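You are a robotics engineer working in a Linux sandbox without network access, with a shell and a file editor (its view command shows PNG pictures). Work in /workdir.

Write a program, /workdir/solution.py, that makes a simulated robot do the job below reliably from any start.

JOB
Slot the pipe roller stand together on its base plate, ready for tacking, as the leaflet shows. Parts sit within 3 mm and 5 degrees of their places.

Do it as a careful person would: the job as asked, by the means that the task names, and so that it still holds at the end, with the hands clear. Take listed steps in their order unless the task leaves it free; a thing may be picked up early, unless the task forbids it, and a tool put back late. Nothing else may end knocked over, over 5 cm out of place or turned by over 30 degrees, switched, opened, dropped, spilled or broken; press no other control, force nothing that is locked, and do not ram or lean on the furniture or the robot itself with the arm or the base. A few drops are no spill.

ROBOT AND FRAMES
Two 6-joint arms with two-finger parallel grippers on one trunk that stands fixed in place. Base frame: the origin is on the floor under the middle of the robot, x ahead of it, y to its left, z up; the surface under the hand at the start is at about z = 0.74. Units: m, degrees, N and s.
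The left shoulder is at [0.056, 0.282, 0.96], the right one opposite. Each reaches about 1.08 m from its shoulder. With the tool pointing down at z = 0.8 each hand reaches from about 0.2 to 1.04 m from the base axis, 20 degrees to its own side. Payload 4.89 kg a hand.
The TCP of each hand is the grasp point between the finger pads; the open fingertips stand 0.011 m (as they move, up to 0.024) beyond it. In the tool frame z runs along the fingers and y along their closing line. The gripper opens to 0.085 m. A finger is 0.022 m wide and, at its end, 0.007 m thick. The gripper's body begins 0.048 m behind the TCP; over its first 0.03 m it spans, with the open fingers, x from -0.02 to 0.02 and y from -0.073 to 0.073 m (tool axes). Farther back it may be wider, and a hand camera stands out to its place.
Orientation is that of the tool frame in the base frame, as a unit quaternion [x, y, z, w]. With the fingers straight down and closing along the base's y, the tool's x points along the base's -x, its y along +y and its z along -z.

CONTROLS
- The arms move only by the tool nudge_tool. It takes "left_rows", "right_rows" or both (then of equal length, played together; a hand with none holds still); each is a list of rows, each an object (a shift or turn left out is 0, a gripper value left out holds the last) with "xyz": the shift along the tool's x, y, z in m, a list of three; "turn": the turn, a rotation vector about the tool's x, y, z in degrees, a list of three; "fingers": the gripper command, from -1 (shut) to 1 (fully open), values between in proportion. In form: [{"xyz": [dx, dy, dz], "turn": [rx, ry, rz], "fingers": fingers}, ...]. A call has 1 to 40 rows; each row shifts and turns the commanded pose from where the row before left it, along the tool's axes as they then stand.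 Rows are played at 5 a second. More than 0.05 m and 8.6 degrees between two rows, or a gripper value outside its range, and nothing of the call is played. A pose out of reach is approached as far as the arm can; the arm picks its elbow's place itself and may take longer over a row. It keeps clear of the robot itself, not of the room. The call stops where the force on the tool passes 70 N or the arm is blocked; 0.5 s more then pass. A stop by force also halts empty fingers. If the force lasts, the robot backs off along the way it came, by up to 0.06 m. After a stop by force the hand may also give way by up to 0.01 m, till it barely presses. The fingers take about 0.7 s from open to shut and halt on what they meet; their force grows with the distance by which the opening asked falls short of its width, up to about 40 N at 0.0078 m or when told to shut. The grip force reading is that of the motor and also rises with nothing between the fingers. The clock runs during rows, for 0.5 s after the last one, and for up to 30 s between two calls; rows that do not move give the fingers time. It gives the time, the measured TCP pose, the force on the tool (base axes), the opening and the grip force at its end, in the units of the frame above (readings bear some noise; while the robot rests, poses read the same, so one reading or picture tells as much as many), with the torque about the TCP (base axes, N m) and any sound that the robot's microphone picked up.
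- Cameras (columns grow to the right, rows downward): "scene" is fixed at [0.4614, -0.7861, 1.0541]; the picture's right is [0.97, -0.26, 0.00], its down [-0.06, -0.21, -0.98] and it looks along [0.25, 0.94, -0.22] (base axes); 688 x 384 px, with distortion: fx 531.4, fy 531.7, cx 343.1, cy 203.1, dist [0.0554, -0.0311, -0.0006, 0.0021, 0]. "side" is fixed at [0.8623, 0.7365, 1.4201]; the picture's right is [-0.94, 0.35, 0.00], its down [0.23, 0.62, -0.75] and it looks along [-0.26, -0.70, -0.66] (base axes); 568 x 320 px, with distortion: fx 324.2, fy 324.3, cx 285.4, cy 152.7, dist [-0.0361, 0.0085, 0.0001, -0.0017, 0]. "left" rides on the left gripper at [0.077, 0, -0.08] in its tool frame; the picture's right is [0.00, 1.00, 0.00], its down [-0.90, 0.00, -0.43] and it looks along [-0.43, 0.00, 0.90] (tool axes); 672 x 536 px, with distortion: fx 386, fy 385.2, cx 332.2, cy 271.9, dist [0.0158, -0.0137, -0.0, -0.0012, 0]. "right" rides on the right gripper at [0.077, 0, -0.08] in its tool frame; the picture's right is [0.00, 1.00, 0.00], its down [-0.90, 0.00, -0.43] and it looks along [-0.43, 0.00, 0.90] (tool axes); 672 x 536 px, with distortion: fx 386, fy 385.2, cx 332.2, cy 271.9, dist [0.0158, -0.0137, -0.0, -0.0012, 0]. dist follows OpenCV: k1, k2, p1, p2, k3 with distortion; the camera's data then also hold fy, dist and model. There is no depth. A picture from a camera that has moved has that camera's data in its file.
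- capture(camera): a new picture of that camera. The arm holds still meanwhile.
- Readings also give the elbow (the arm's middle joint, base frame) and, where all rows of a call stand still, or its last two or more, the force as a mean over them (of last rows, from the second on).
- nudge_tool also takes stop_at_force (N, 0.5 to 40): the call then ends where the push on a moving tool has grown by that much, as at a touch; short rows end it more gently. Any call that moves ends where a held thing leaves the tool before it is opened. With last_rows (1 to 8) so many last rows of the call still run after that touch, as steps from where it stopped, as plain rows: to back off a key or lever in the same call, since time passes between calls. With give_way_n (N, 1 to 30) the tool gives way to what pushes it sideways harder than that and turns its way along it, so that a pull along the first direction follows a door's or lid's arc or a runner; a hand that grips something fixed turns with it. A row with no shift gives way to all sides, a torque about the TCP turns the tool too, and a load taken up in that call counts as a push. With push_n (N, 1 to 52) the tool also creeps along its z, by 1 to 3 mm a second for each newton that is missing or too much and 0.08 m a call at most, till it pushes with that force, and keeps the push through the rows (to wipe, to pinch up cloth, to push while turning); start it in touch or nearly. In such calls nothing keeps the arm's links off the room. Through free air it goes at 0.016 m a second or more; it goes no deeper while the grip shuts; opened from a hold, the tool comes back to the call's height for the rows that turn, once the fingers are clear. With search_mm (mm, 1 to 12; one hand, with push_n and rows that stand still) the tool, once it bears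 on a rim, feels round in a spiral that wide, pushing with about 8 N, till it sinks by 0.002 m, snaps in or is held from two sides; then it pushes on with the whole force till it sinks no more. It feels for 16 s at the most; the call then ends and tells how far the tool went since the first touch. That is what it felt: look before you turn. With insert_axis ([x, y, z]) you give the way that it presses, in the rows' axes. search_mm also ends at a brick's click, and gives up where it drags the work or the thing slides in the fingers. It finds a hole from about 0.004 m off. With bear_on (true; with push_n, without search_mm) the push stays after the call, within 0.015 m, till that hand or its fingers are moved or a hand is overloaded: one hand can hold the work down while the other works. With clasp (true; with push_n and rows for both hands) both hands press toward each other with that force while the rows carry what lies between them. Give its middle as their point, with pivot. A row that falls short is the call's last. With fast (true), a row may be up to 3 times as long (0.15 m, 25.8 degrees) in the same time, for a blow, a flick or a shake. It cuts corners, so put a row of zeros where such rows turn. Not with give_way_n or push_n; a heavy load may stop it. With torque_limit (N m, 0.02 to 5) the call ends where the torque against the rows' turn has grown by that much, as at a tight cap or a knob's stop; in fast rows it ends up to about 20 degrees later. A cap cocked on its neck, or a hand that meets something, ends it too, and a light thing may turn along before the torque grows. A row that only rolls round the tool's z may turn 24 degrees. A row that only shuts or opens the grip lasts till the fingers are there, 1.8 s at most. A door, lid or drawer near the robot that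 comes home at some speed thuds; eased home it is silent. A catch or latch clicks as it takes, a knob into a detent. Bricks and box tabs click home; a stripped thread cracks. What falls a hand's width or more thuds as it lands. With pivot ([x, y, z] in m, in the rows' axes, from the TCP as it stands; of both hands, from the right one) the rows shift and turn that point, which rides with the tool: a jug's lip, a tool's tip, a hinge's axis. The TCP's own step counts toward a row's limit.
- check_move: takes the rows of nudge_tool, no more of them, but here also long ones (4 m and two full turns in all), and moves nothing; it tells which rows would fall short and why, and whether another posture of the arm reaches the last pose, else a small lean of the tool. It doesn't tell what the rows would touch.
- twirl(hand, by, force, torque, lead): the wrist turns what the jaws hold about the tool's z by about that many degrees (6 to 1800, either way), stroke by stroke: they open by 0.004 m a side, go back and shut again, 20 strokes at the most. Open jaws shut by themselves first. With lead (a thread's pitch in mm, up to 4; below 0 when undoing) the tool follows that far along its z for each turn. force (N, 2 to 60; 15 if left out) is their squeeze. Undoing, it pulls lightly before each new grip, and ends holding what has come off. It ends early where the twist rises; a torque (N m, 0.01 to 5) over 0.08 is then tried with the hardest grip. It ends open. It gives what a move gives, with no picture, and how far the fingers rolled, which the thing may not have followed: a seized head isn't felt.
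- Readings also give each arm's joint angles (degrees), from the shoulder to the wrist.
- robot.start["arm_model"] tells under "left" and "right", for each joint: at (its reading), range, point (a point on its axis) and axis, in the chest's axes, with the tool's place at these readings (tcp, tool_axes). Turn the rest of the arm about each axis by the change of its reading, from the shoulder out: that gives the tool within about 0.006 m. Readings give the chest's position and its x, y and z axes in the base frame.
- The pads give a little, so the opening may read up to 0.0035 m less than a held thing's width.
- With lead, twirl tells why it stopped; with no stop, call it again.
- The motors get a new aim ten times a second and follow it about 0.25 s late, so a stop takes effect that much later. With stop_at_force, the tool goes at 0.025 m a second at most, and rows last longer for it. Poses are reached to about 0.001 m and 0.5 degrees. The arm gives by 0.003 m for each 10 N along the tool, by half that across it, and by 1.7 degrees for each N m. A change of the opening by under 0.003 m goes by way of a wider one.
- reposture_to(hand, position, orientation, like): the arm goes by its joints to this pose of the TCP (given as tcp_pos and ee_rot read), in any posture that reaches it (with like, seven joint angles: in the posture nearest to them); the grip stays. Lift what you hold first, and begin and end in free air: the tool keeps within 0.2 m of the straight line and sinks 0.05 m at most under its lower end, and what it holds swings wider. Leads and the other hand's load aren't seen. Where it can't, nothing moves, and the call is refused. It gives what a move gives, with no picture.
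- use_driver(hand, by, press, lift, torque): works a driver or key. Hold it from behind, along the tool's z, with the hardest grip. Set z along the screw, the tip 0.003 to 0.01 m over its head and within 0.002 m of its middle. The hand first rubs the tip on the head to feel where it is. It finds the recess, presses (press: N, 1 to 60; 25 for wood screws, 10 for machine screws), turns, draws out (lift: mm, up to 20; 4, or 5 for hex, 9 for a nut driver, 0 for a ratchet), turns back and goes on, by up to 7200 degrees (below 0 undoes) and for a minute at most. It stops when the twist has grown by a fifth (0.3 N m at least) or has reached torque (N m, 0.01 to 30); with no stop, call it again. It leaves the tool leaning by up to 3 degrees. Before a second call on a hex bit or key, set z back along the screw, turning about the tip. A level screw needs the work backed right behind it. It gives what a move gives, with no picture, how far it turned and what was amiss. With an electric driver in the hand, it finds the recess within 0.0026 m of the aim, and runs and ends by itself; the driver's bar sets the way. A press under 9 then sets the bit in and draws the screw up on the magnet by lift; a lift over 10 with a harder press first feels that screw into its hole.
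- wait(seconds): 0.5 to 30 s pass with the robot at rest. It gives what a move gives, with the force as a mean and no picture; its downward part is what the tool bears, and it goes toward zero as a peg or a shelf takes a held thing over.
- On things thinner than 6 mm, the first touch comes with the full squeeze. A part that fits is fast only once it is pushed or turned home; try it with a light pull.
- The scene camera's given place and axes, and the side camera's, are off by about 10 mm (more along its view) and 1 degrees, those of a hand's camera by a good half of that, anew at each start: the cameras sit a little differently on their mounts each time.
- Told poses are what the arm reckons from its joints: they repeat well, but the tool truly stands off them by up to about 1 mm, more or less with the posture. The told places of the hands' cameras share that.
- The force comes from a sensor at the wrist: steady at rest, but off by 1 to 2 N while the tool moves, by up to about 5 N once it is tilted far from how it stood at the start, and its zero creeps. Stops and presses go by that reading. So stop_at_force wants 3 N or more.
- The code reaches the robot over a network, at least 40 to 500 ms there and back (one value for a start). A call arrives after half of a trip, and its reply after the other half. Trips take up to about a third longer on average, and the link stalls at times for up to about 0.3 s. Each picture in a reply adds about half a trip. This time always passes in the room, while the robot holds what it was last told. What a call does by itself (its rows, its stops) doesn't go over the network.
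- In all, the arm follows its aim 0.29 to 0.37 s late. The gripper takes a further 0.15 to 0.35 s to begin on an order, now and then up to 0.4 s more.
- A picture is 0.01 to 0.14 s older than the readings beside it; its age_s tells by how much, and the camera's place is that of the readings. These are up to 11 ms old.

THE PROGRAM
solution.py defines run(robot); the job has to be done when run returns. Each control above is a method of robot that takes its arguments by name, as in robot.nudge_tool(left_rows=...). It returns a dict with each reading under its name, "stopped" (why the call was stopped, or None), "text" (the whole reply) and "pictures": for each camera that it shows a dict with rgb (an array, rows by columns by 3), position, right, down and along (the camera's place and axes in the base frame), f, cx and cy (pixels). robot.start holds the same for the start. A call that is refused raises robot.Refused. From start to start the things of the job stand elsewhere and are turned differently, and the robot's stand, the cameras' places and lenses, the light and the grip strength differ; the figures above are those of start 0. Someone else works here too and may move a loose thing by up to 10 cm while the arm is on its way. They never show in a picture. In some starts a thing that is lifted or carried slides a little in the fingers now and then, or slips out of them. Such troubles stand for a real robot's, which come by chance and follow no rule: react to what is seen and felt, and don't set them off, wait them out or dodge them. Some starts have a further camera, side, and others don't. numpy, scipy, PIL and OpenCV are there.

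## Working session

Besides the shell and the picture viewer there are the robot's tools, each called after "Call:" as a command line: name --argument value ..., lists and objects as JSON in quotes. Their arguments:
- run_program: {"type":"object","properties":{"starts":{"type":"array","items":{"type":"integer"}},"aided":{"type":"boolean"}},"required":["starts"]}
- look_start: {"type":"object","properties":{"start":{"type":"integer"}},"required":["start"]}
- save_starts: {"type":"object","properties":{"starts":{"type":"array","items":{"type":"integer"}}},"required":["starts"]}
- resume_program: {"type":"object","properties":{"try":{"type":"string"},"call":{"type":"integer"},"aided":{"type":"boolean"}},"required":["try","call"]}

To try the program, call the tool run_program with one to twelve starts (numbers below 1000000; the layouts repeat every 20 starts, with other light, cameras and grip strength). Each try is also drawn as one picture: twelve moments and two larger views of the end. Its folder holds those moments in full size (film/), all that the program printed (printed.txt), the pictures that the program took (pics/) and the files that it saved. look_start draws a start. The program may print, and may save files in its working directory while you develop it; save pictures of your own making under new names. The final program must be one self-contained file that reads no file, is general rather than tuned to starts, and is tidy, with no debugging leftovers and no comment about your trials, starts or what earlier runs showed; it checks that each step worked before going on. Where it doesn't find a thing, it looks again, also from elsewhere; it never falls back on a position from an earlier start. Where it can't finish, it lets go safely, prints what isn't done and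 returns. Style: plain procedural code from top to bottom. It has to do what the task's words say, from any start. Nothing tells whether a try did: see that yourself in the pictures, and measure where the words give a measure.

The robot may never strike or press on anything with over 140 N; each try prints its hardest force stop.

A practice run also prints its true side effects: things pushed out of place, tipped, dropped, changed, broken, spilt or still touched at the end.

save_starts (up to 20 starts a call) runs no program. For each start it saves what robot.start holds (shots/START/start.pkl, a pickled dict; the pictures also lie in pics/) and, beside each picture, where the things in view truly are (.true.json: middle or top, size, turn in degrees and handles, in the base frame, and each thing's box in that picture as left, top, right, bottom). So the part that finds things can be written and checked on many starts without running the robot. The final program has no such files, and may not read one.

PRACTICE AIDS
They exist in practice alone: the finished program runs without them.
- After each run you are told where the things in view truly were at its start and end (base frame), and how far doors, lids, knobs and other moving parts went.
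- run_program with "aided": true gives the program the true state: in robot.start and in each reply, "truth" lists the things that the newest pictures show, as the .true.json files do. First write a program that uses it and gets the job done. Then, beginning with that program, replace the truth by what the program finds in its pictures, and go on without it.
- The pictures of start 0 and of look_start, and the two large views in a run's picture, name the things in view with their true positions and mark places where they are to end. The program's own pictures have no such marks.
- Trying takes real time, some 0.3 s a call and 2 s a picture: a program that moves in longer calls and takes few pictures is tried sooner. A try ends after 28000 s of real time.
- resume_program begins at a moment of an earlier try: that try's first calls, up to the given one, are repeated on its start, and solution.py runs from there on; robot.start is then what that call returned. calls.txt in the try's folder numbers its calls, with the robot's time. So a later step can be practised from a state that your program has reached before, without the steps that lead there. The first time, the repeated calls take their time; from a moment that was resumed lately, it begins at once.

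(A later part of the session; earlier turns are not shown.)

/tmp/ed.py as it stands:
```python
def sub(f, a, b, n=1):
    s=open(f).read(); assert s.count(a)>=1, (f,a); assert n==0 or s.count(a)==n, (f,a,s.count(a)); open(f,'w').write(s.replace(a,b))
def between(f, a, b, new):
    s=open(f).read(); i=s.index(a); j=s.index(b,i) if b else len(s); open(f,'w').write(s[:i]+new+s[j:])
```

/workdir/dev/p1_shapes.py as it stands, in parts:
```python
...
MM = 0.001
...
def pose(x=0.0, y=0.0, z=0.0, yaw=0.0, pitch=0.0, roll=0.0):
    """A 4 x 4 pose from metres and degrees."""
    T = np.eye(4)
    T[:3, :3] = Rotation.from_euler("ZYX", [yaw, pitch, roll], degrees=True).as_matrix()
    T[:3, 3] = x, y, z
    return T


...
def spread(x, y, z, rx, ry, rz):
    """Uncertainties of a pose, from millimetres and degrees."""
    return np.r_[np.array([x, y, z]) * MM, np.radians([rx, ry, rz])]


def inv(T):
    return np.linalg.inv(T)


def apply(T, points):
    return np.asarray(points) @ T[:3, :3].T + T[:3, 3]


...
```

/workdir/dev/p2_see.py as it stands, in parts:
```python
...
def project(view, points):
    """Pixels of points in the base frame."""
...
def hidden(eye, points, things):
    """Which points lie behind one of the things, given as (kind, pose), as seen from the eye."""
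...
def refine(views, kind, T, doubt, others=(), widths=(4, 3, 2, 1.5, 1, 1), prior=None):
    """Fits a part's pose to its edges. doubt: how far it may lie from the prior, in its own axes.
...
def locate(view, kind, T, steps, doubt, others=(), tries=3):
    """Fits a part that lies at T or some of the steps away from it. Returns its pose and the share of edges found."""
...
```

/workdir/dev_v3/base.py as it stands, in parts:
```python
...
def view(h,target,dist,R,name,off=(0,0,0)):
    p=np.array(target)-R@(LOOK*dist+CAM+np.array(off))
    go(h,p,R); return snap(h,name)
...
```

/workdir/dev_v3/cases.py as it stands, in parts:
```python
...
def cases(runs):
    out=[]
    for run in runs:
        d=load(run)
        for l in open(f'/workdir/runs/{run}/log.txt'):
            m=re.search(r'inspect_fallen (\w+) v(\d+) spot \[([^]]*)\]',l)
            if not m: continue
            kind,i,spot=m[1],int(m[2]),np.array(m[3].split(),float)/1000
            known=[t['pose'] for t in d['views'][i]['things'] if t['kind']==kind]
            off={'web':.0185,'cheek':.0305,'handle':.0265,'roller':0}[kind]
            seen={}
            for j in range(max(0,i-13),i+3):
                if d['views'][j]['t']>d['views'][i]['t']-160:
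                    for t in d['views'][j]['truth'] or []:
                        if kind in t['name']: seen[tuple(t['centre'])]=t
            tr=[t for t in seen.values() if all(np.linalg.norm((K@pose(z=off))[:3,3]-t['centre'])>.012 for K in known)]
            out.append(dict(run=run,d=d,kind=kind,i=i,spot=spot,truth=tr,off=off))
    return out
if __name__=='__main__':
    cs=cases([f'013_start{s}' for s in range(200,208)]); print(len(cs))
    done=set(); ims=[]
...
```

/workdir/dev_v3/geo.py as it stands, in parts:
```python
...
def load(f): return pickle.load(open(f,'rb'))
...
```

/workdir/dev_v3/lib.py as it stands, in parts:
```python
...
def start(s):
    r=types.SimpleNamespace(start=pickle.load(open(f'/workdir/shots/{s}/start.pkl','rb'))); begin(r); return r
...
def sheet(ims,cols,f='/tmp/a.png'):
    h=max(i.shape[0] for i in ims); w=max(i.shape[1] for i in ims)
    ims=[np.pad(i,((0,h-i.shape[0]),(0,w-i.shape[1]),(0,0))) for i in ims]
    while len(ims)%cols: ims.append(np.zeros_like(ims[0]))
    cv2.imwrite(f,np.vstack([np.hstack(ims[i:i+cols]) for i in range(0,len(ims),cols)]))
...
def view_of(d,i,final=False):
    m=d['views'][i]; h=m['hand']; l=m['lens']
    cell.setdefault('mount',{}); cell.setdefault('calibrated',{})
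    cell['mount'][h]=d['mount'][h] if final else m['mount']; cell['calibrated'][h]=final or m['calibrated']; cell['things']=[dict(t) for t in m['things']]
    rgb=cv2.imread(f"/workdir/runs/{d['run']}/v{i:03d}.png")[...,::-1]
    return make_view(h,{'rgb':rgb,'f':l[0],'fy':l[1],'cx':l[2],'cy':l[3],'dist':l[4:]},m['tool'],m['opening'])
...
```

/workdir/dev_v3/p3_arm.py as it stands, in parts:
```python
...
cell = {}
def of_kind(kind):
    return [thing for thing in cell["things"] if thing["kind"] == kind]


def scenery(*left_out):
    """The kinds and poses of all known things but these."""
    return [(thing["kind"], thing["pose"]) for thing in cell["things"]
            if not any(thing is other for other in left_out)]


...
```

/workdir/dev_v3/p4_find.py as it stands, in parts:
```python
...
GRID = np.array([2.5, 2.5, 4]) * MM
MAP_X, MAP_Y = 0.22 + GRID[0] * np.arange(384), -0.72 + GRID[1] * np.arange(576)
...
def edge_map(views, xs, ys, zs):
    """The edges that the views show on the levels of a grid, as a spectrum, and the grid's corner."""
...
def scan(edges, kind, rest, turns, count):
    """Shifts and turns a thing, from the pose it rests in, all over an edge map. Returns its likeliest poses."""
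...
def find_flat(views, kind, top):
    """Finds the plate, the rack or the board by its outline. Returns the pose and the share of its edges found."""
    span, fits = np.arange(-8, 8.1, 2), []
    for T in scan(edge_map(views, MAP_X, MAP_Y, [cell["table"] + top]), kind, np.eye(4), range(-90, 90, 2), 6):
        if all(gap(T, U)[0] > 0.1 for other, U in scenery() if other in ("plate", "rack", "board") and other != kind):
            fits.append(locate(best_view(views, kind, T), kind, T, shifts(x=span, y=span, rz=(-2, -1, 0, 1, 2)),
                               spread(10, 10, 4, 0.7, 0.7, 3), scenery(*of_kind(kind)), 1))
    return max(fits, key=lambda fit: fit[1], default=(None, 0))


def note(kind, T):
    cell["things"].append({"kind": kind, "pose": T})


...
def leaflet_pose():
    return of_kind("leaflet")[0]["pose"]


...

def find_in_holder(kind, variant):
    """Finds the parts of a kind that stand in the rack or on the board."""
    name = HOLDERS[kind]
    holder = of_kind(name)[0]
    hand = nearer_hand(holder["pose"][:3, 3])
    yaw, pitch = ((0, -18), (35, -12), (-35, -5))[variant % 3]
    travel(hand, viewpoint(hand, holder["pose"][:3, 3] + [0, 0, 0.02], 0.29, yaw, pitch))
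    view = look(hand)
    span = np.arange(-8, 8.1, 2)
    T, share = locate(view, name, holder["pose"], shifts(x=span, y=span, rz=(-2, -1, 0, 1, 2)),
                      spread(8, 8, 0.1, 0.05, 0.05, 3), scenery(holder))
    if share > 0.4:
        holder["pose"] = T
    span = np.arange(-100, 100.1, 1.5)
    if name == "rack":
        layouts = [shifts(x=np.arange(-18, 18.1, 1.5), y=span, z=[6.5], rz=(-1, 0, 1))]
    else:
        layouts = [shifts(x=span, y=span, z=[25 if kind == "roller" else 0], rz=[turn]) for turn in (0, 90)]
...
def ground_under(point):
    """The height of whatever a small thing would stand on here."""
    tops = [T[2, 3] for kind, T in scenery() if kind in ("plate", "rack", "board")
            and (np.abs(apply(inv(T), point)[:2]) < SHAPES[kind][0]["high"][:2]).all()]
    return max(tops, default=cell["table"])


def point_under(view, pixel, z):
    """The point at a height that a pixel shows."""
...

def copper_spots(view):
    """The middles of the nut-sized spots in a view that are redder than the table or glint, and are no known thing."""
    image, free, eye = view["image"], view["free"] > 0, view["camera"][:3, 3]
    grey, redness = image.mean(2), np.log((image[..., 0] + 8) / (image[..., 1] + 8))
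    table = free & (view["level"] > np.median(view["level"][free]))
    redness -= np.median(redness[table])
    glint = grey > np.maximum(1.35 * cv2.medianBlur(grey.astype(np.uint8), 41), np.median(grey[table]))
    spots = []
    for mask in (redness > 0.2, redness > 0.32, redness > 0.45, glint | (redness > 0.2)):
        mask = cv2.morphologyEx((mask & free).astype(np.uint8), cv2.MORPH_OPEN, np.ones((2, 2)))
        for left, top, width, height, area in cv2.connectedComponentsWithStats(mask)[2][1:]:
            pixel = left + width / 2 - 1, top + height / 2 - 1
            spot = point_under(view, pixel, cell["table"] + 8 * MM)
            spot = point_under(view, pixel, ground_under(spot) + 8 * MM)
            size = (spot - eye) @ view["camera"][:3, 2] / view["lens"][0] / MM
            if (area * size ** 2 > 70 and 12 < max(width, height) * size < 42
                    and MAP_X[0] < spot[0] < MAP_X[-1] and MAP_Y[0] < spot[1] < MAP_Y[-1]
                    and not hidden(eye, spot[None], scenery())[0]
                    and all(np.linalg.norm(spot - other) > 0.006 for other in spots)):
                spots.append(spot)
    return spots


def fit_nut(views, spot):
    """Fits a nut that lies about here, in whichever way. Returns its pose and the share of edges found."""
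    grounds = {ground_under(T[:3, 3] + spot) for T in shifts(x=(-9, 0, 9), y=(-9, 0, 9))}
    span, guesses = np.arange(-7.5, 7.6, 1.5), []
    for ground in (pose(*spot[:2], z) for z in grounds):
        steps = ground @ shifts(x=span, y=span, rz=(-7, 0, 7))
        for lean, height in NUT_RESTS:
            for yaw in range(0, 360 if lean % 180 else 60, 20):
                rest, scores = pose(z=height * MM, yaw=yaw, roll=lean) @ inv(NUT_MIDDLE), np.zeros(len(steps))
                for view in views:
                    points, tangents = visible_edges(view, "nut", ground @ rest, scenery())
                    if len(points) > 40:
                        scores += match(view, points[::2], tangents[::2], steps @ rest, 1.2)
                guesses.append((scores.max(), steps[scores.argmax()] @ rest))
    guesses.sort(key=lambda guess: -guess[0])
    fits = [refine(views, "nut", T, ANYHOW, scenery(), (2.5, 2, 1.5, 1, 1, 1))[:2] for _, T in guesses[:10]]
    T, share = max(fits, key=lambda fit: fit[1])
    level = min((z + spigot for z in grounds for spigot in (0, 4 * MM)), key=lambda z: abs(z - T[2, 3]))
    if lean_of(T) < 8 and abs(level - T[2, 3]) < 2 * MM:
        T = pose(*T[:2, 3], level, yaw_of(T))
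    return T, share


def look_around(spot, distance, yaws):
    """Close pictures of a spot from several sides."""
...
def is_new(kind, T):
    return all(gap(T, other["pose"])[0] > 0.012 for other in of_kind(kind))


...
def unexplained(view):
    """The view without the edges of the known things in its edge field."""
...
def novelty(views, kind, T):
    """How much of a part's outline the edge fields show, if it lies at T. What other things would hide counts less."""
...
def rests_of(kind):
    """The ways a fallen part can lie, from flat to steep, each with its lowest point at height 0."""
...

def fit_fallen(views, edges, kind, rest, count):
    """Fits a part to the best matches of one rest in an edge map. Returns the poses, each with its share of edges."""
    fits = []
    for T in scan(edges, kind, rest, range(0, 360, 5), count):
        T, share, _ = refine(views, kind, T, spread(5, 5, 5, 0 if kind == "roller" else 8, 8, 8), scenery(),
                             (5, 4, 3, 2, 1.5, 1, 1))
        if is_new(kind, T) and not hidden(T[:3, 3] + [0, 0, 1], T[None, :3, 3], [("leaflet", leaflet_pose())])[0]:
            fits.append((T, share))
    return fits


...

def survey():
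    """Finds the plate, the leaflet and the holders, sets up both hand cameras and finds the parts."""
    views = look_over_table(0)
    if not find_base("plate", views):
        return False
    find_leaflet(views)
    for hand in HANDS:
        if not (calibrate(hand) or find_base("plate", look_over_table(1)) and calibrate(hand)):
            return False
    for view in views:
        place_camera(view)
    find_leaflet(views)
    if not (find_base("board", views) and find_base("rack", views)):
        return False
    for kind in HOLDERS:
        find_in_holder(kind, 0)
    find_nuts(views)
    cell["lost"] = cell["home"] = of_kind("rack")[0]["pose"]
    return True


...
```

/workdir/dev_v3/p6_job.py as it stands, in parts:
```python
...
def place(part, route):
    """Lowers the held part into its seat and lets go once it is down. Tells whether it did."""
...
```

```bash
cd /workdir/dev; cat > /tmp/e1.py <<'EOF'
import sys; sys.path.insert(0,'/tmp')
from ed import *
between('p4_find.py','def fit_fallen(','def survey(','''def fit_fallen(views, edges, kind, rest, count, flat):
    """Fits a part to the best matches of one rest in an edge map. Returns the poses, each with its novelty."""
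    upward = np.abs(rest[2, :3]).round()
    doubt = spread(*(5 - 4 * upward), *(1 + 7 * upward)) if flat else spread(5, 5, 5, 8, 8, 8)
    doubt[3] *= kind != "roller"
    fits = []
    for T in scan(edges, kind, rest, range(0, 360, 5), count):
        T = refine(views, kind, T, doubt, scenery(), (5, 4, 3, 2, 1.5, 1, 1))[0]
        if is_new(kind, T) and apply(inv(leaflet_pose()), T[:3, 3])[1] < 0:
            fits.append((T, novelty(views, kind, T) + 0.04 * flat))
    return fits


def inspect_fallen(kind, spot):
    """Looks closely for a part that lies about here, in whichever way. Notes it, and tells so, if it is there."""
    views = [unexplained(view) for view in look_around(np.r_[spot[:2], cell["table"] + 0.02], 0.29, (-100, 0, 100))]
    span = np.arange(-48, 48)
    edges = edge_map(views, spot[0] + GRID[0] * span, spot[1] + GRID[1] * span, cell["table"] + GRID[2] * np.arange(24))
    T, score = None, 0
    for k, rest in enumerate(rests_of(kind)):
        T, score = max([(T, score)] + fit_fallen(views, edges, kind, rest, 3, k == 0), key=lambda fit: fit[1])
        if score > 0.55:
            break
    if score > 0.44:
        note(kind, T)
    return score > 0.44


def find_fallen(kind, views):
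    """Looks for a part where these views show something like it, and where a part was last lost."""
    views = [unexplained(view) for view in views]
    edges = edge_map(views, MAP_X, MAP_Y, cell["table"] + GRID[2] * np.arange(8))
    places = fit_fallen(views, edges, kind, rests_of(kind)[0], 12, True) + [(cell["lost"], 0.4)]
    for T, _ in sorted(places, key=lambda place: -place[1])[:3]:
        if inspect_fallen(kind, (T @ pose(z=0.02))[:3, 3]):
            return


''')
sub('p4_find.py','span, fits = np.arange(-8, 8.1, 2), []','span, fits = np.arange(-16, 16.1, 2), []')
sub('p4_find.py','''spread(10, 10, 4, 0.7, 0.7, 3), scenery(*of_kind(kind)), 1))''','''spread(10, 10, 4, 0.7, 0.7, 3), scenery(*of_kind(kind)), 2))''')
sub('p4_find.py','''    span = np.arange(-8, 8.1, 2)
    T, share = locate(view, name''','''    span = np.arange(-16, 16.1, 2)
    T, share = locate(view, name''')
EOF
python /tmp/e1.py
cat > t_cand.py <<'EOF'
from cases import *
import sys
cs=cases([f'013_start{s}' for s in range(200,208)])
seen={}
for c in cs:
    d=c['d']; L=open(f"/workdir/runs/{c['run']}/log.txt").read().split('\n')
    k=[n for n,l in enumerate(L) if f"inspect_fallen {c['kind']} v{c['i']} " in l][0]
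    prev=[l for l in L[:k] if 'inspect_fallen' in l or 'fit_fallen' in l or 'find_in_holder' in l]
    if 'fit_fallen' not in prev[-1]: continue
    if len(c['truth'])==0: continue
    key=(c['run'],c['kind'],tuple(np.round(np.array(c['truth'][0]['centre'][:2])/.02)))
    seen[key]=seen.get(key,0)+1
    if seen[key]>2 or c['i']%2!=int(sys.argv[1]): continue
    start(0); t0=time.time(); vs=[view_of(d,c['i']-7+k) for k in range(6)]; view_of(d,c['i']); kind=c['kind']
    us=[unexplained(v) for v in vs]
    edges = edge_map(us, MAP_X, MAP_Y, cell["table"] + GRID[2] * np.arange(8))
    pl=sorted(fit_fallen(us,edges,kind,rests_of(kind)[0],12,True),key=lambda f:-f[1])
    err=[min(np.linalg.norm((T@pose(z=c['off']))[:2,3]-t['centre'][:2]) for t in c['truth'])*1000 for T,_ in pl]
    print(c['run'][-3:],c['i'],kind,' '.join('%.2f/%.0f'%(s,e) for (T,s),e in list(zip(pl,err))[:5]),'| rank',[n for n,e in enumerate(err) if e<60][:1],[(np.round(t['centre'],2).tolist(),t['tilt']) for t in c['truth']][:2],'%.0fs'%(time.time()-t0),flush=True)
EOF
export OMP_NUM_THREADS=1; time (python t_cand.py 0 > /tmp/a0 2>&1 & python t_cand.py 1 > /tmp/a1 2>&1; wait); cat /tmp/a0 /tmp/a1 | sort -k1,1 -k2n
```

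```text
200 40 cheek 0.39/2 0.16/338 0.12/736 0.12/390 0.12/710 | rank [0] [([0.79, 0.35, 0.79], 0), ([0.8, 0.27, 0.77], 90)] 7s
200 63 web 0.12/276 0.11/268 | rank [] [([0.71, 0.35, 0.78], 0), ([0.71, 0.34, 0.79], 0)] 6s
200 82 web 0.16/733 0.15/663 0.15/635 0.15/570 0.14/686 | rank [] [([0.71, 0.34, 0.79], 0)] 6s
200 93 web 0.28/2 | rank [0] [([0.71, 0.34, 0.79], 0), ([0.73, 0.34, 0.77], 90)] 5s
200 121 roller 0.14/7 0.11/508 0.09/466 | rank [0] [([0.77, -0.2, 0.78], 90), ([0.99, 0.1, 0.87], 0)] 5s
200 142 roller 0.16/340 0.13/344 0.11/347 0.10/347 0.10/346 | rank [6] [([0.87, -0.05, 0.76], 90), ([0.77, -0.31, 0.78], 90)] 5s
200 158 roller 0.11/785 0.10/586 0.10/523 0.07/749 | rank [] [([0.87, -0.05, 0.76], 90), ([0.99, 0.1, 0.87], 0)] 5s
200 223 handle 0.31/194 0.15/8 0.15/8 0.15/11 0.09/14 | rank [1] [([0.66, -0.18, 0.78], 0), ([0.68, -0.01, 0.75], 93)] 6s
200 238 handle 0.29/195 0.16/1 0.15/9 0.14/12 0.12/5 | rank [1] [([0.68, -0.01, 0.75], 93), ([0.66, -0.23, 0.78], 0)] 6s
200 254 handle  | rank [] [([0.68, -0.01, 0.75], 93)] 5s
201 66 web 0.34/4 0.26/5 0.18/797 0.17/810 0.15/796 | rank [0] [([0.77, 0.35, 0.78], 0), ([0.79, 0.16, 0.75], 89)] 6s
201 144 handle 0.59/2 0.48/9 0.44/5 0.39/1 0.36/5 | rank [0] [([0.76, -0.18, 0.78], 0), ([0.76, -0.23, 0.78], 0)] 6s
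201 154 handle 0.38/2 0.29/9 0.25/1 0.23/15 0.17/6 | rank [0] [([0.8, -0.13, 0.75], 91), ([0.76, -0.21, 0.76], 93)] 5s
201 171 handle 0.48/3 0.36/7 0.30/5 0.28/3 0.27/5 | rank [0] [([0.55, 0.02, 1.01], 50), ([0.76, -0.21, 0.76], 93)] 6s
201 187 handle 0.62/2 0.54/7 0.39/5 0.37/11 0.36/4 | rank [0] [([0.76, -0.21, 0.76], 93)] 6s
201 197 handle 0.39/5 0.28/10 0.25/17 0.24/2 0.13/10 | rank [0] [([0.76, -0.21, 0.76], 93)] 5s
202 52 cheek 0.19/6 0.15/787 0.12/695 0.12/831 0.12/658 | rank [0] [([0.77, 0.3, 0.78], 90)] 6s
202 75 web 0.15/776 0.12/721 0.10/648 0.09/629 0.09/664 | rank [7] [([0.72, 0.4, 0.78], 0), ([0.75, 0.22, 0.77], 0)] 5s
202 119 handle 0.38/5 0.20/2 0.19/10 0.17/3 0.16/8 | rank [0] [([0.7, -0.12, 0.78], 0), ([0.54, -0.16, 0.75], 91)] 6s
202 134 handle 0.22/17 0.18/15 0.17/18 0.17/14 0.17/11 | rank [0] [([0.54, -0.16, 0.75], 91), ([0.7, -0.18, 0.78], 0)] 6s
202 144 handle 0.25/11 0.24/6 0.17/8 0.16/2 0.16/14 | rank [0] [([0.54, -0.16, 0.75], 91)] 6s
203 40 cheek 0.18/386 0.16/169 0.16/199 0.15/183 0.15/160 | rank [] [([0.8, 0.35, 0.79], 0), ([0.69, 0.12, 0.78], 0)] 7s
203 102 handle 0.50/3 0.50/5 0.44/4 0.43/4 0.30/6 | rank [0] [([0.7, -0.18, 0.78], 0), ([0.7, -0.23, 0.78], 0)] 6s
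203 112 handle 0.39/1 0.31/8 0.30/13 0.24/5 0.20/5 | rank [0] [([0.74, -0.14, 0.75], 93), ([0.7, -0.21, 0.76], 93)] 5s
203 122 handle 0.46/1 0.44/4 0.42/4 0.40/4 0.29/4 | rank [0] [([0.74, -0.14, 0.75], 93), ([0.7, -0.21, 0.76], 93)] 5s
204 60 web 0.24/5 | rank [0] [([0.67, 0.3, 0.78], 0), ([0.71, 0.3, 0.78], 0)] 5s
204 76 web 0.18/9 | rank [0] [([0.63, 0.3, 0.78], 0), ([0.69, 0.29, 0.78], 58)] 5s
204 87 web 0.19/59 0.14/681 0.14/600 0.13/646 0.12/663 | rank [0] [([0.69, 0.29, 0.78], 57), ([0.71, 0.3, 0.78], 4)] 6s
204 98 web 0.24/5 | rank [0] [([0.69, 0.29, 0.78], 57), ([0.71, 0.3, 0.78], 4)] 6s
204 141 roller 0.10/440 0.07/469 0.05/429 | rank [] [([0.77, -0.25, 0.78], 90), ([0.97, 0.06, 0.87], 0)] 5s
204 162 handle 0.10/920 0.09/901 0.09/880 0.04/943 | rank [] [([0.66, -0.28, 0.78], 0), ([0.66, -0.21, 0.79], 0)] 6s
204 173 handle  | rank [] [([0.66, -0.21, 0.79], 0)] 5s
204 190 handle  | rank [] [([0.66, -0.21, 0.79], 0)] 6s
204 218 handle  | rank [] [([0.66, -0.22, 0.78], 0)] 6s
205 40 cheek 0.43/1 0.17/422 0.17/434 0.16/446 0.15/320 | rank [0] [([0.8, 0.3, 0.79], 0), ([0.85, 0.03, 0.75], 90)] 8s
205 63 cheek 0.45/1 0.16/448 0.15/324 0.14/329 0.13/337 | rank [0] [([0.85, 0.03, 0.75], 90)] 7s
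205 76 cheek 0.40/1 0.14/659 0.09/519 0.08/528 0.08/406 | rank [0] [([0.85, 0.03, 0.75], 90)] 7s
205 167 web 0.14/788 0.10/627 | rank [] [([0.78, 0.11, 0.77], 6), ([0.79, 0.11, 0.84], 1)] 6s
205 190 web 0.12/503 0.11/353 0.11/346 0.08/337 0.08/331 | rank [] [([0.78, 0.11, 0.77], 6), ([0.78, 0.11, 0.82], 0)] 6s
205 251 roller 0.07/342 0.06/561 0.05/295 0.04/608 0.04/337 | rank [] [([0.82, -0.36, 0.78], 90), ([1.0, -0.03, 0.87], 0)] 5s
205 278 roller 0.07/470 0.07/36 0.05/358 0.05/429 0.04/342 | rank [1] [([0.79, -0.02, 0.78], 66), ([0.76, -0.61, 0.76], 90)] 5s
205 295 roller 0.12/282 0.12/279 0.10/18 0.08/234 | rank [2] [([0.79, -0.02, 0.78], 66), ([0.79, -0.02, 0.89], 89)] 5s
205 312 roller 0.05/480 0.05/450 0.04/420 0.04/13 0.04/491 | rank [3] [([0.8, -0.0, 0.77], 90), ([0.79, -0.02, 0.89], 90)] 6s
205 329 roller 0.07/416 0.06/347 0.05/478 0.04/395 0.03/408 | rank [] [([0.8, 0.04, 0.77], 90), ([0.79, -0.02, 0.78], 59)] 5s
205 340 roller 0.13/664 0.09/631 0.08/642 | rank [] [([0.8, 0.04, 0.77], 90), ([0.79, -0.02, 0.78], 59)] 5s
205 368 handle 0.46/3 0.40/6 0.34/15 0.30/5 0.27/2 | rank [0] [([0.71, -0.31, 0.76], 93)] 7s
205 389 handle 0.28/6 0.21/2 0.20/10 0.15/4 0.14/8 | rank [0] [([0.7, -0.22, 0.78], 0), ([0.71, -0.31, 0.76], 93)] 5s
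205 405 handle 0.42/5 0.40/6 0.33/15 0.29/5 0.26/6 | rank [0] [([0.71, -0.31, 0.76], 93)] 6s
206 52 cheek 0.14/390 0.13/345 0.13/402 0.10/770 | rank [] [([0.65, 0.28, 0.79], 4)] 7s
206 73 cheek 0.14/368 0.13/343 0.10/649 | rank [] [([0.65, 0.28, 0.79], 4), ([0.69, 0.45, 0.79], 0)] 7s
206 238 web 0.18/513 0.16/533 | rank [] [([0.61, 0.17, 0.85], 1), ([0.61, 0.18, 0.82], 0)] 6s
206 261 roller 0.15/12 0.11/329 0.09/49 0.08/343 | rank [0] [([0.67, -0.21, 0.78], 90), ([0.92, 0.14, 0.87], 0)] 5s
206 276 roller 0.11/633 0.10/9 0.10/24 0.10/486 0.06/34 | rank [1] [([0.62, 0.12, 0.78], 65), ([0.92, 0.14, 0.87], 0)] 6s
206 291 roller 0.14/546 0.13/20 0.10/483 0.08/46 0.06/499 | rank [1] [([0.67, -0.1, 0.78], 90), ([0.92, 0.14, 0.87], 0)] 5s
206 306 roller 0.13/519 0.13/15 0.10/389 0.10/279 0.07/440 | rank [1] [([0.61, 0.23, 0.78], 57), ([0.92, 0.14, 0.87], 0)] 6s
206 316 roller 0.13/21 0.11/634 0.09/24 0.05/16 0.04/35 | rank [0] [([0.61, 0.22, 0.78], 60), ([0.62, 0.13, 0.78], 63)] 5s
206 331 roller 0.13/17 0.12/19 0.11/692 0.10/485 0.09/754 | rank [0] [([0.61, 0.22, 0.78], 60), ([0.62, 0.13, 0.78], 63)] 5s
206 342 handle 0.43/1 0.28/7 0.28/8 0.26/7 0.25/6 | rank [0] [([0.56, -0.13, 0.78], 0), ([0.68, 0.19, 0.76], 90)] 6s
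206 360 handle 0.33/3 0.26/9 0.25/5 0.25/6 0.20/57 | rank [0] [([0.56, -0.08, 0.78], 0), ([0.68, 0.19, 0.76], 90)] 6s
206 370 handle 0.32/1 0.27/61 0.26/10 0.22/1 0.21/57 | rank [0] [([0.68, 0.19, 0.76], 90)] 6s
206 380 handle 0.42/0 0.29/6 0.27/9 0.24/8 0.09/7 | rank [0] [([0.68, 0.19, 0.76], 90)] 6s
207 40 cheek 0.53/0 0.20/314 0.19/301 0.19/442 0.19/244 | rank [0] [([0.7, 0.3, 0.79], 0), ([0.62, 0.17, 0.76], 84)] 7s
207 76 web  | rank [] [([0.64, 0.17, 0.76], 0), ([0.62, 0.3, 0.78], 0)] 5s
207 102 web  | rank [] [([0.64, 0.17, 0.76], 0)] 5s
207 125 roller 0.15/743 0.12/454 | rank [] [([0.72, -0.25, 0.78], 90), ([1.0, 0.0, 0.87], 0)] 5s
207 146 roller 0.08/377 0.07/8 0.05/316 0.04/313 | rank [1] [([0.63, -0.12, 0.76], 90), ([0.72, -0.36, 0.78], 90)] 4s
207 162 roller 0.21/9 0.11/13 0.06/247 | rank [0] [([0.63, -0.12, 0.76], 90), ([1.0, 0.0, 0.87], 0)] 4s
207 227 handle  | rank [] [([0.6, -0.28, 0.78], 0), ([0.55, -0.12, 0.77], 0)] 5s
real	4m8.492s
user	6m26.713s
sys	0m1.415s
```

```bash
cd /workdir/dev; cat > /tmp/t.py <<'EOF'
import sys; sys.path.insert(0,'/workdir/dev')
from cases import *
ims=[]
for run,i in (('013_start200',142),('013_start205',251),('013_start207',146)):
    d=load(run); start(0)
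    for k in (1,2,4,5):
        v=view_of(d,i-7+k); ims.append(cv2.resize(np.clip(v['image'][...,::-1],0,255).astype(np.uint8),None,fx=.6,fy=.6))
sheet(ims,4)
EOF
python /tmp/t.py
```

```text
(no output)
```

View /tmp/a.png

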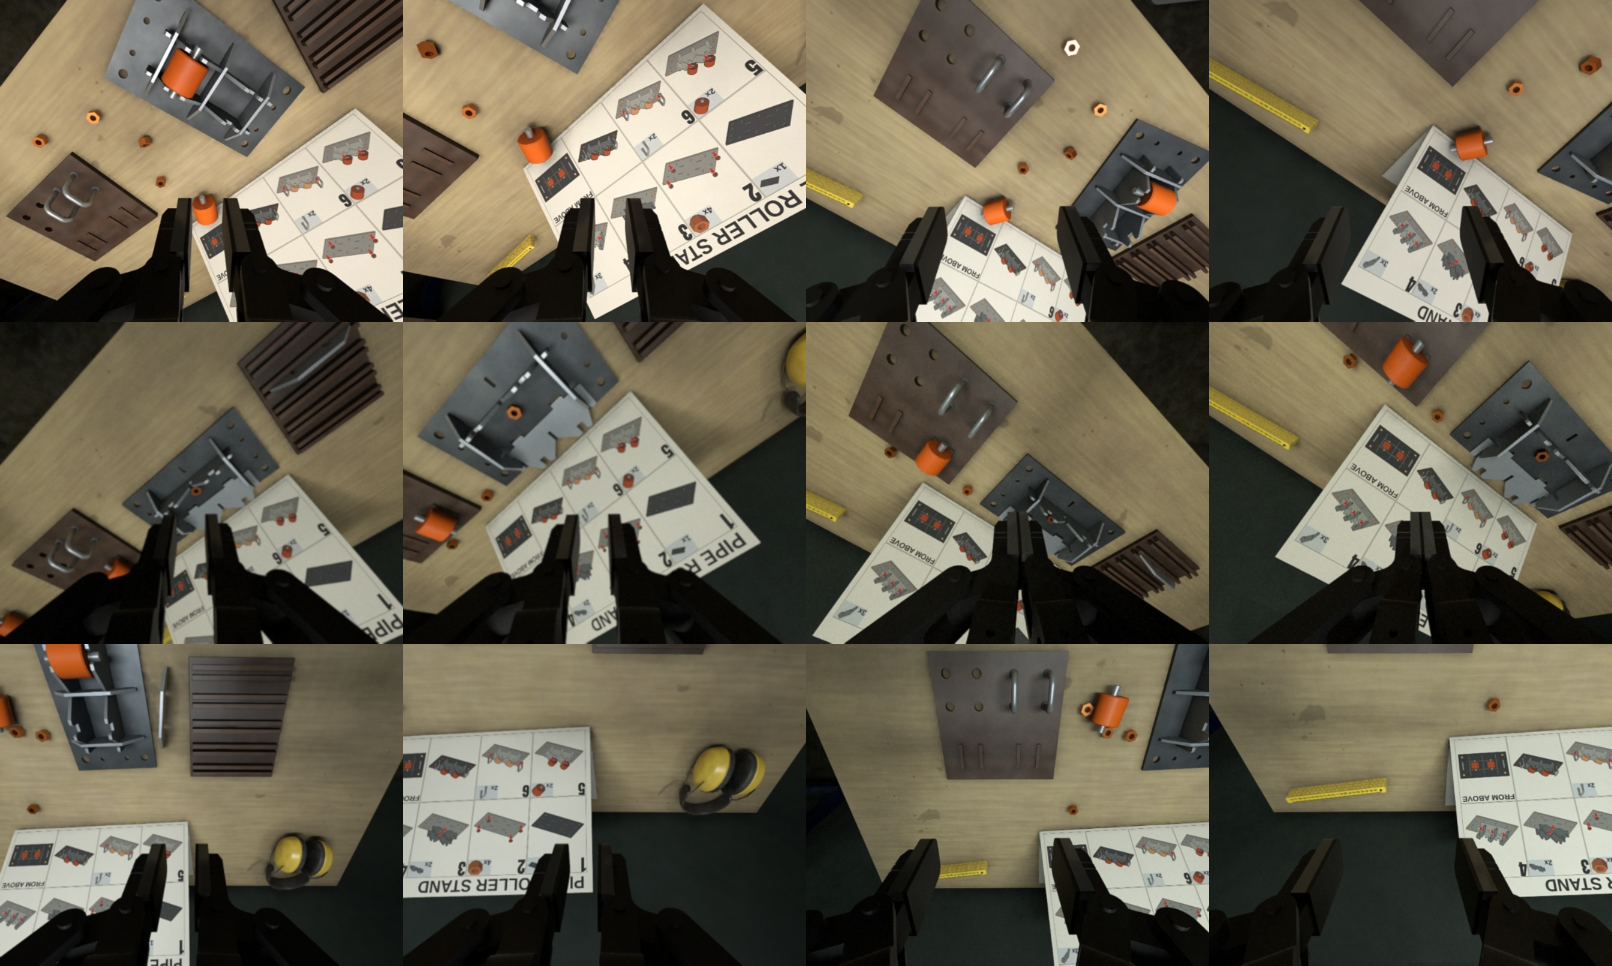

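```bash
cd /workdir/dev; cat > /tmp/e1.py <<'EOF'
import sys; sys.path.insert(0,'/tmp')
from ed import *
between('p4_find.py','def copper_spots(','def fit_nut(','''def red_spots(view, kind):
    """The middles of the spots in a view that have the size and colour of a nut or a roller and are no known thing."""
    image, free, eye = view["image"], view["free"] > 0, view["camera"][:3, 3]
    grey, redness = image.mean(2), np.log((image[..., 0] + 8) / (image[..., 1] + 8))
    table = free & (view["level"] > np.median(view["level"][free]))
    redness -= np.median(redness[table])
    glint = grey > np.maximum(1.35 * cv2.medianBlur(grey.astype(np.uint8), 41), np.median(grey[table]))
    size, masks = 55 * MM, [redness > 0.5]
    if kind == "nut":
        size, masks = 22 * MM, [redness > 0.2, redness > 0.32, redness > 0.45, glint | (redness > 0.2)]
    spots = []
    for mask in masks:
        mask = cv2.morphologyEx((mask & free).astype(np.uint8), cv2.MORPH_OPEN, np.ones((2, 2)))
        for left, top, width, height, area in cv2.connectedComponentsWithStats(mask)[2][1:]:
            pixel = left + width / 2 - 1, top + height / 2 - 1
            spot = point_under(view, pixel, cell["table"] + 0.37 * size)
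            spot = point_under(view, pixel, ground_under(spot) + 0.37 * size)
            scale = (spot - eye) @ view["camera"][:3, 2] / view["lens"][0] / size
            if (area * scale ** 2 > (0.145 if kind == "nut" else 0.3) and 0.55 < max(width, height) * scale < 1.9
                    and MAP_X[0] < spot[0] < MAP_X[-1] and MAP_Y[0] < spot[1] < MAP_Y[-1]
                    and not hidden(eye, spot[None], scenery())[0]
                    and all(np.linalg.norm(spot - other) > 0.006 for other in spots)):
                spots.append(spot)
    return spots


''')
sub('p4_find.py','copper_spots(view)','red_spots(view, "nut")',2)
sub('p4_find.py','''    coppery = sum(any(np.linalg.norm(other[:2] - middle) < 5 * MM for other in red_spots(view, "nut")) for view in views)''',
'''    coppery = sum(any(np.linalg.norm(red[:2] - middle) < 5 * MM for red in red_spots(view, "nut")) for view in views)''')
EOF
python /tmp/e1.py
cat > /tmp/t.py <<'EOF'
import sys; sys.path.insert(0,'/workdir/dev')
from cases import *
cs=cases([f'013_start{s}' for s in range(200,208)])
for c in cs:
    if c['kind']!='roller': continue
    d=c['d']; L=open(f"/workdir/runs/{c['run']}/log.txt").read().split('\n')
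    k=[n for n,l in enumerate(L) if f"inspect_fallen {c['kind']} v{c['i']} " in l][0]
    prev=[l for l in L[:k] if 'inspect_fallen' in l or 'fit_fallen' in l or 'find_in_holder' in l]
    if 'fit_fallen' not in prev[-1]: continue
    start(0); vs=[view_of(d,c['i']-7+k) for k in range(6)]; view_of(d,c['i'])
    sp=[s for v in vs for s in red_spots(v,'roller')]
    print(c['run'][-3:],c['i'],[(np.round(s[:2],2).tolist()) for s in sp],'TRUTH',[np.round(t['centre'],2).tolist() for t in c['truth'] if t['centre'][2]<.85],'known',[np.round(t['pose'][:2,3],2).tolist() for t in of_kind('roller')])
EOF
python /tmp/t.py
```

```text
200 121 [[0.87, -0.05], [0.87, -0.05], [0.85, -0.04], [0.87, -0.04], [0.87, -0.04]] TRUTH [[0.77, -0.2, 0.78], [0.87, -0.05, 0.76]] known [[0.77, -0.31]]
200 142 [[0.87, -0.05], [0.87, -0.05], [0.87, -0.04], [0.87, -0.05], [0.87, -0.04]] TRUTH [[0.87, -0.05, 0.76], [0.77, -0.31, 0.78], [0.62, 0.11, 0.85]] known [[0.62, 0.11]]
200 158 [] TRUTH [[0.87, -0.05, 0.76]] known [[0.62, 0.11]]
200 174 [[0.87, -0.05], [0.87, -0.05], [0.87, -0.04], [0.87, -0.04]] TRUTH [[0.87, -0.05, 0.76]] known [[0.62, 0.11]]
200 190 [[0.87, -0.05], [0.87, -0.05], [0.87, -0.04], [0.87, -0.04], [0.87, -0.05]] TRUTH [[0.87, -0.05, 0.76]] known [[0.62, 0.11]]
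200 206 [] TRUTH [[0.87, -0.05, 0.76]] known [[0.62, 0.11]]
204 141 [[0.71, -0.17], [0.7, -0.16], [0.7, -0.16]] TRUTH [[0.77, -0.25, 0.78], [0.7, -0.16, 0.76]] known [[0.77, -0.36]]
205 251 [] TRUTH [[0.82, -0.36, 0.78], [0.76, -0.61, 0.76]] known [[0.82, -0.25]]
205 278 [[0.81, -0.02], [0.8, -0.02], [0.8, -0.01], [0.79, -0.01]] TRUTH [[0.79, -0.02, 0.78], [0.76, -0.61, 0.76]] known []
205 295 [[0.8, -0.01], [0.8, -0.0], [0.77, -0.61], [0.76, -0.61], [0.81, 0.01], [0.77, -0.6], [0.8, -0.01]] TRUTH [[0.79, -0.02, 0.78], [0.79, -0.02, 0.85], [0.8, -0.02, 0.77], [0.79, -0.02, 0.85], [0.8, -0.01, 0.77], [0.79, -0.02, 0.85], [0.8, -0.0, 0.77], [0.76, -0.61, 0.76]] known []
205 312 [[0.81, 0.01], [0.8, 0.01], [0.79, 0.01]] TRUTH [[0.8, -0.0, 0.77], [0.79, -0.02, 0.85], [0.8, 0.01, 0.77], [0.79, -0.02, 0.85], [0.8, 0.03, 0.77], [0.79, -0.02, 0.78]] known []
205 329 [[0.81, -0.03], [0.8, 0.02], [0.79, 0.01]] TRUTH [[0.8, 0.04, 0.77], [0.79, -0.02, 0.78]] known []
205 340 [[0.8, -0.01]] TRUTH [[0.8, 0.04, 0.77], [0.79, -0.02, 0.78]] known []
205 351 [[0.81, -0.04], [0.8, 0.02], [0.79, 0.01]] TRUTH [[0.8, 0.04, 0.77], [0.79, -0.02, 0.78], [0.8, 0.04, 0.77]] known []
206 261 [[0.63, 0.12], [0.62, 0.12], [0.62, 0.14]] TRUTH [[0.67, -0.21, 0.78], [0.61, 0.13, 0.85], [0.62, 0.12, 0.78]] known [[0.67, -0.1]]
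206 276 [[0.62, 0.12]] TRUTH [[0.62, 0.12, 0.78], [0.61, 0.13, 0.85], [0.62, 0.13, 0.78]] known [[0.67, -0.1]]
206 291 [[0.62, 0.23], [0.61, 0.23]] TRUTH [[0.67, -0.1, 0.78], [0.6, 0.22, 0.85], [0.61, 0.23, 0.78]] known [[0.62, 0.13]]
206 306 [[0.62, 0.22], [0.62, 0.21], [0.61, 0.23]] TRUTH [[0.61, 0.23, 0.78], [0.61, 0.22, 0.85], [0.61, 0.22, 0.78]] known [[0.62, 0.13]]
206 316 [[0.62, 0.12], [0.62, 0.21], [0.63, 0.22]] TRUTH [[0.61, 0.22, 0.78], [0.62, 0.13, 0.78]] known []
206 331 [[0.62, 0.14], [0.62, 0.22], [0.61, 0.22], [0.61, 0.14]] TRUTH [[0.61, 0.22, 0.78], [0.62, 0.13, 0.78], [0.61, 0.13, 0.85], [0.61, 0.14, 0.78]] known []
207 125 [] TRUTH [[0.72, -0.25, 0.78], [0.63, -0.12, 0.76]] known [[0.72, -0.36]]
207 146 [[0.64, -0.12], [0.64, -0.11], [0.64, -0.11]] TRUTH [[0.63, -0.12, 0.76], [0.72, -0.36, 0.78], [0.56, 0.06, 0.85]] known [[0.56, 0.06]]
207 162 [[0.63, -0.12], [0.64, -0.11], [0.63, -0.12]] TRUTH [[0.63, -0.12, 0.76]] known [[0.56, 0.06]]
207 178 [] TRUTH [[0.63, -0.12, 0.76]] known [[0.56, 0.06]]
207 194 [[0.64, -0.12], [0.64, -0.11], [0.64, -0.11]] TRUTH [[0.63, -0.12, 0.76]] known [[0.56, 0.06]]
207 210 [[0.63, -0.12], [0.64, -0.11], [0.63, -0.12]] TRUTH [[0.63, -0.12, 0.76]] known [[0.56, 0.06]]
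```

```bash
cd /workdir/dev; cat > /tmp/t.py <<'EOF'
import sys; sys.path.insert(0,'/workdir/dev')
from cases import *
ims=[]
for run,i,p in (('013_start200',158,(.87,-.05,.765)),('013_start207',125,(.63,-.12,.765))):
    d=load(run); start(0)
    for k in range(6):
        v=view_of(d,i-7+k); im=np.clip(v['image'][...,::-1],0,255).astype(np.uint8).copy()
        cv2.circle(im,project(v,np.array([p]))[0].astype(int),40,(0,255,0),2)
        ims.append(cv2.resize(im,None,fx=.4,fy=.4))
sheet(ims,6)
EOF
python /tmp/t.py
```

```text
(no output)
```

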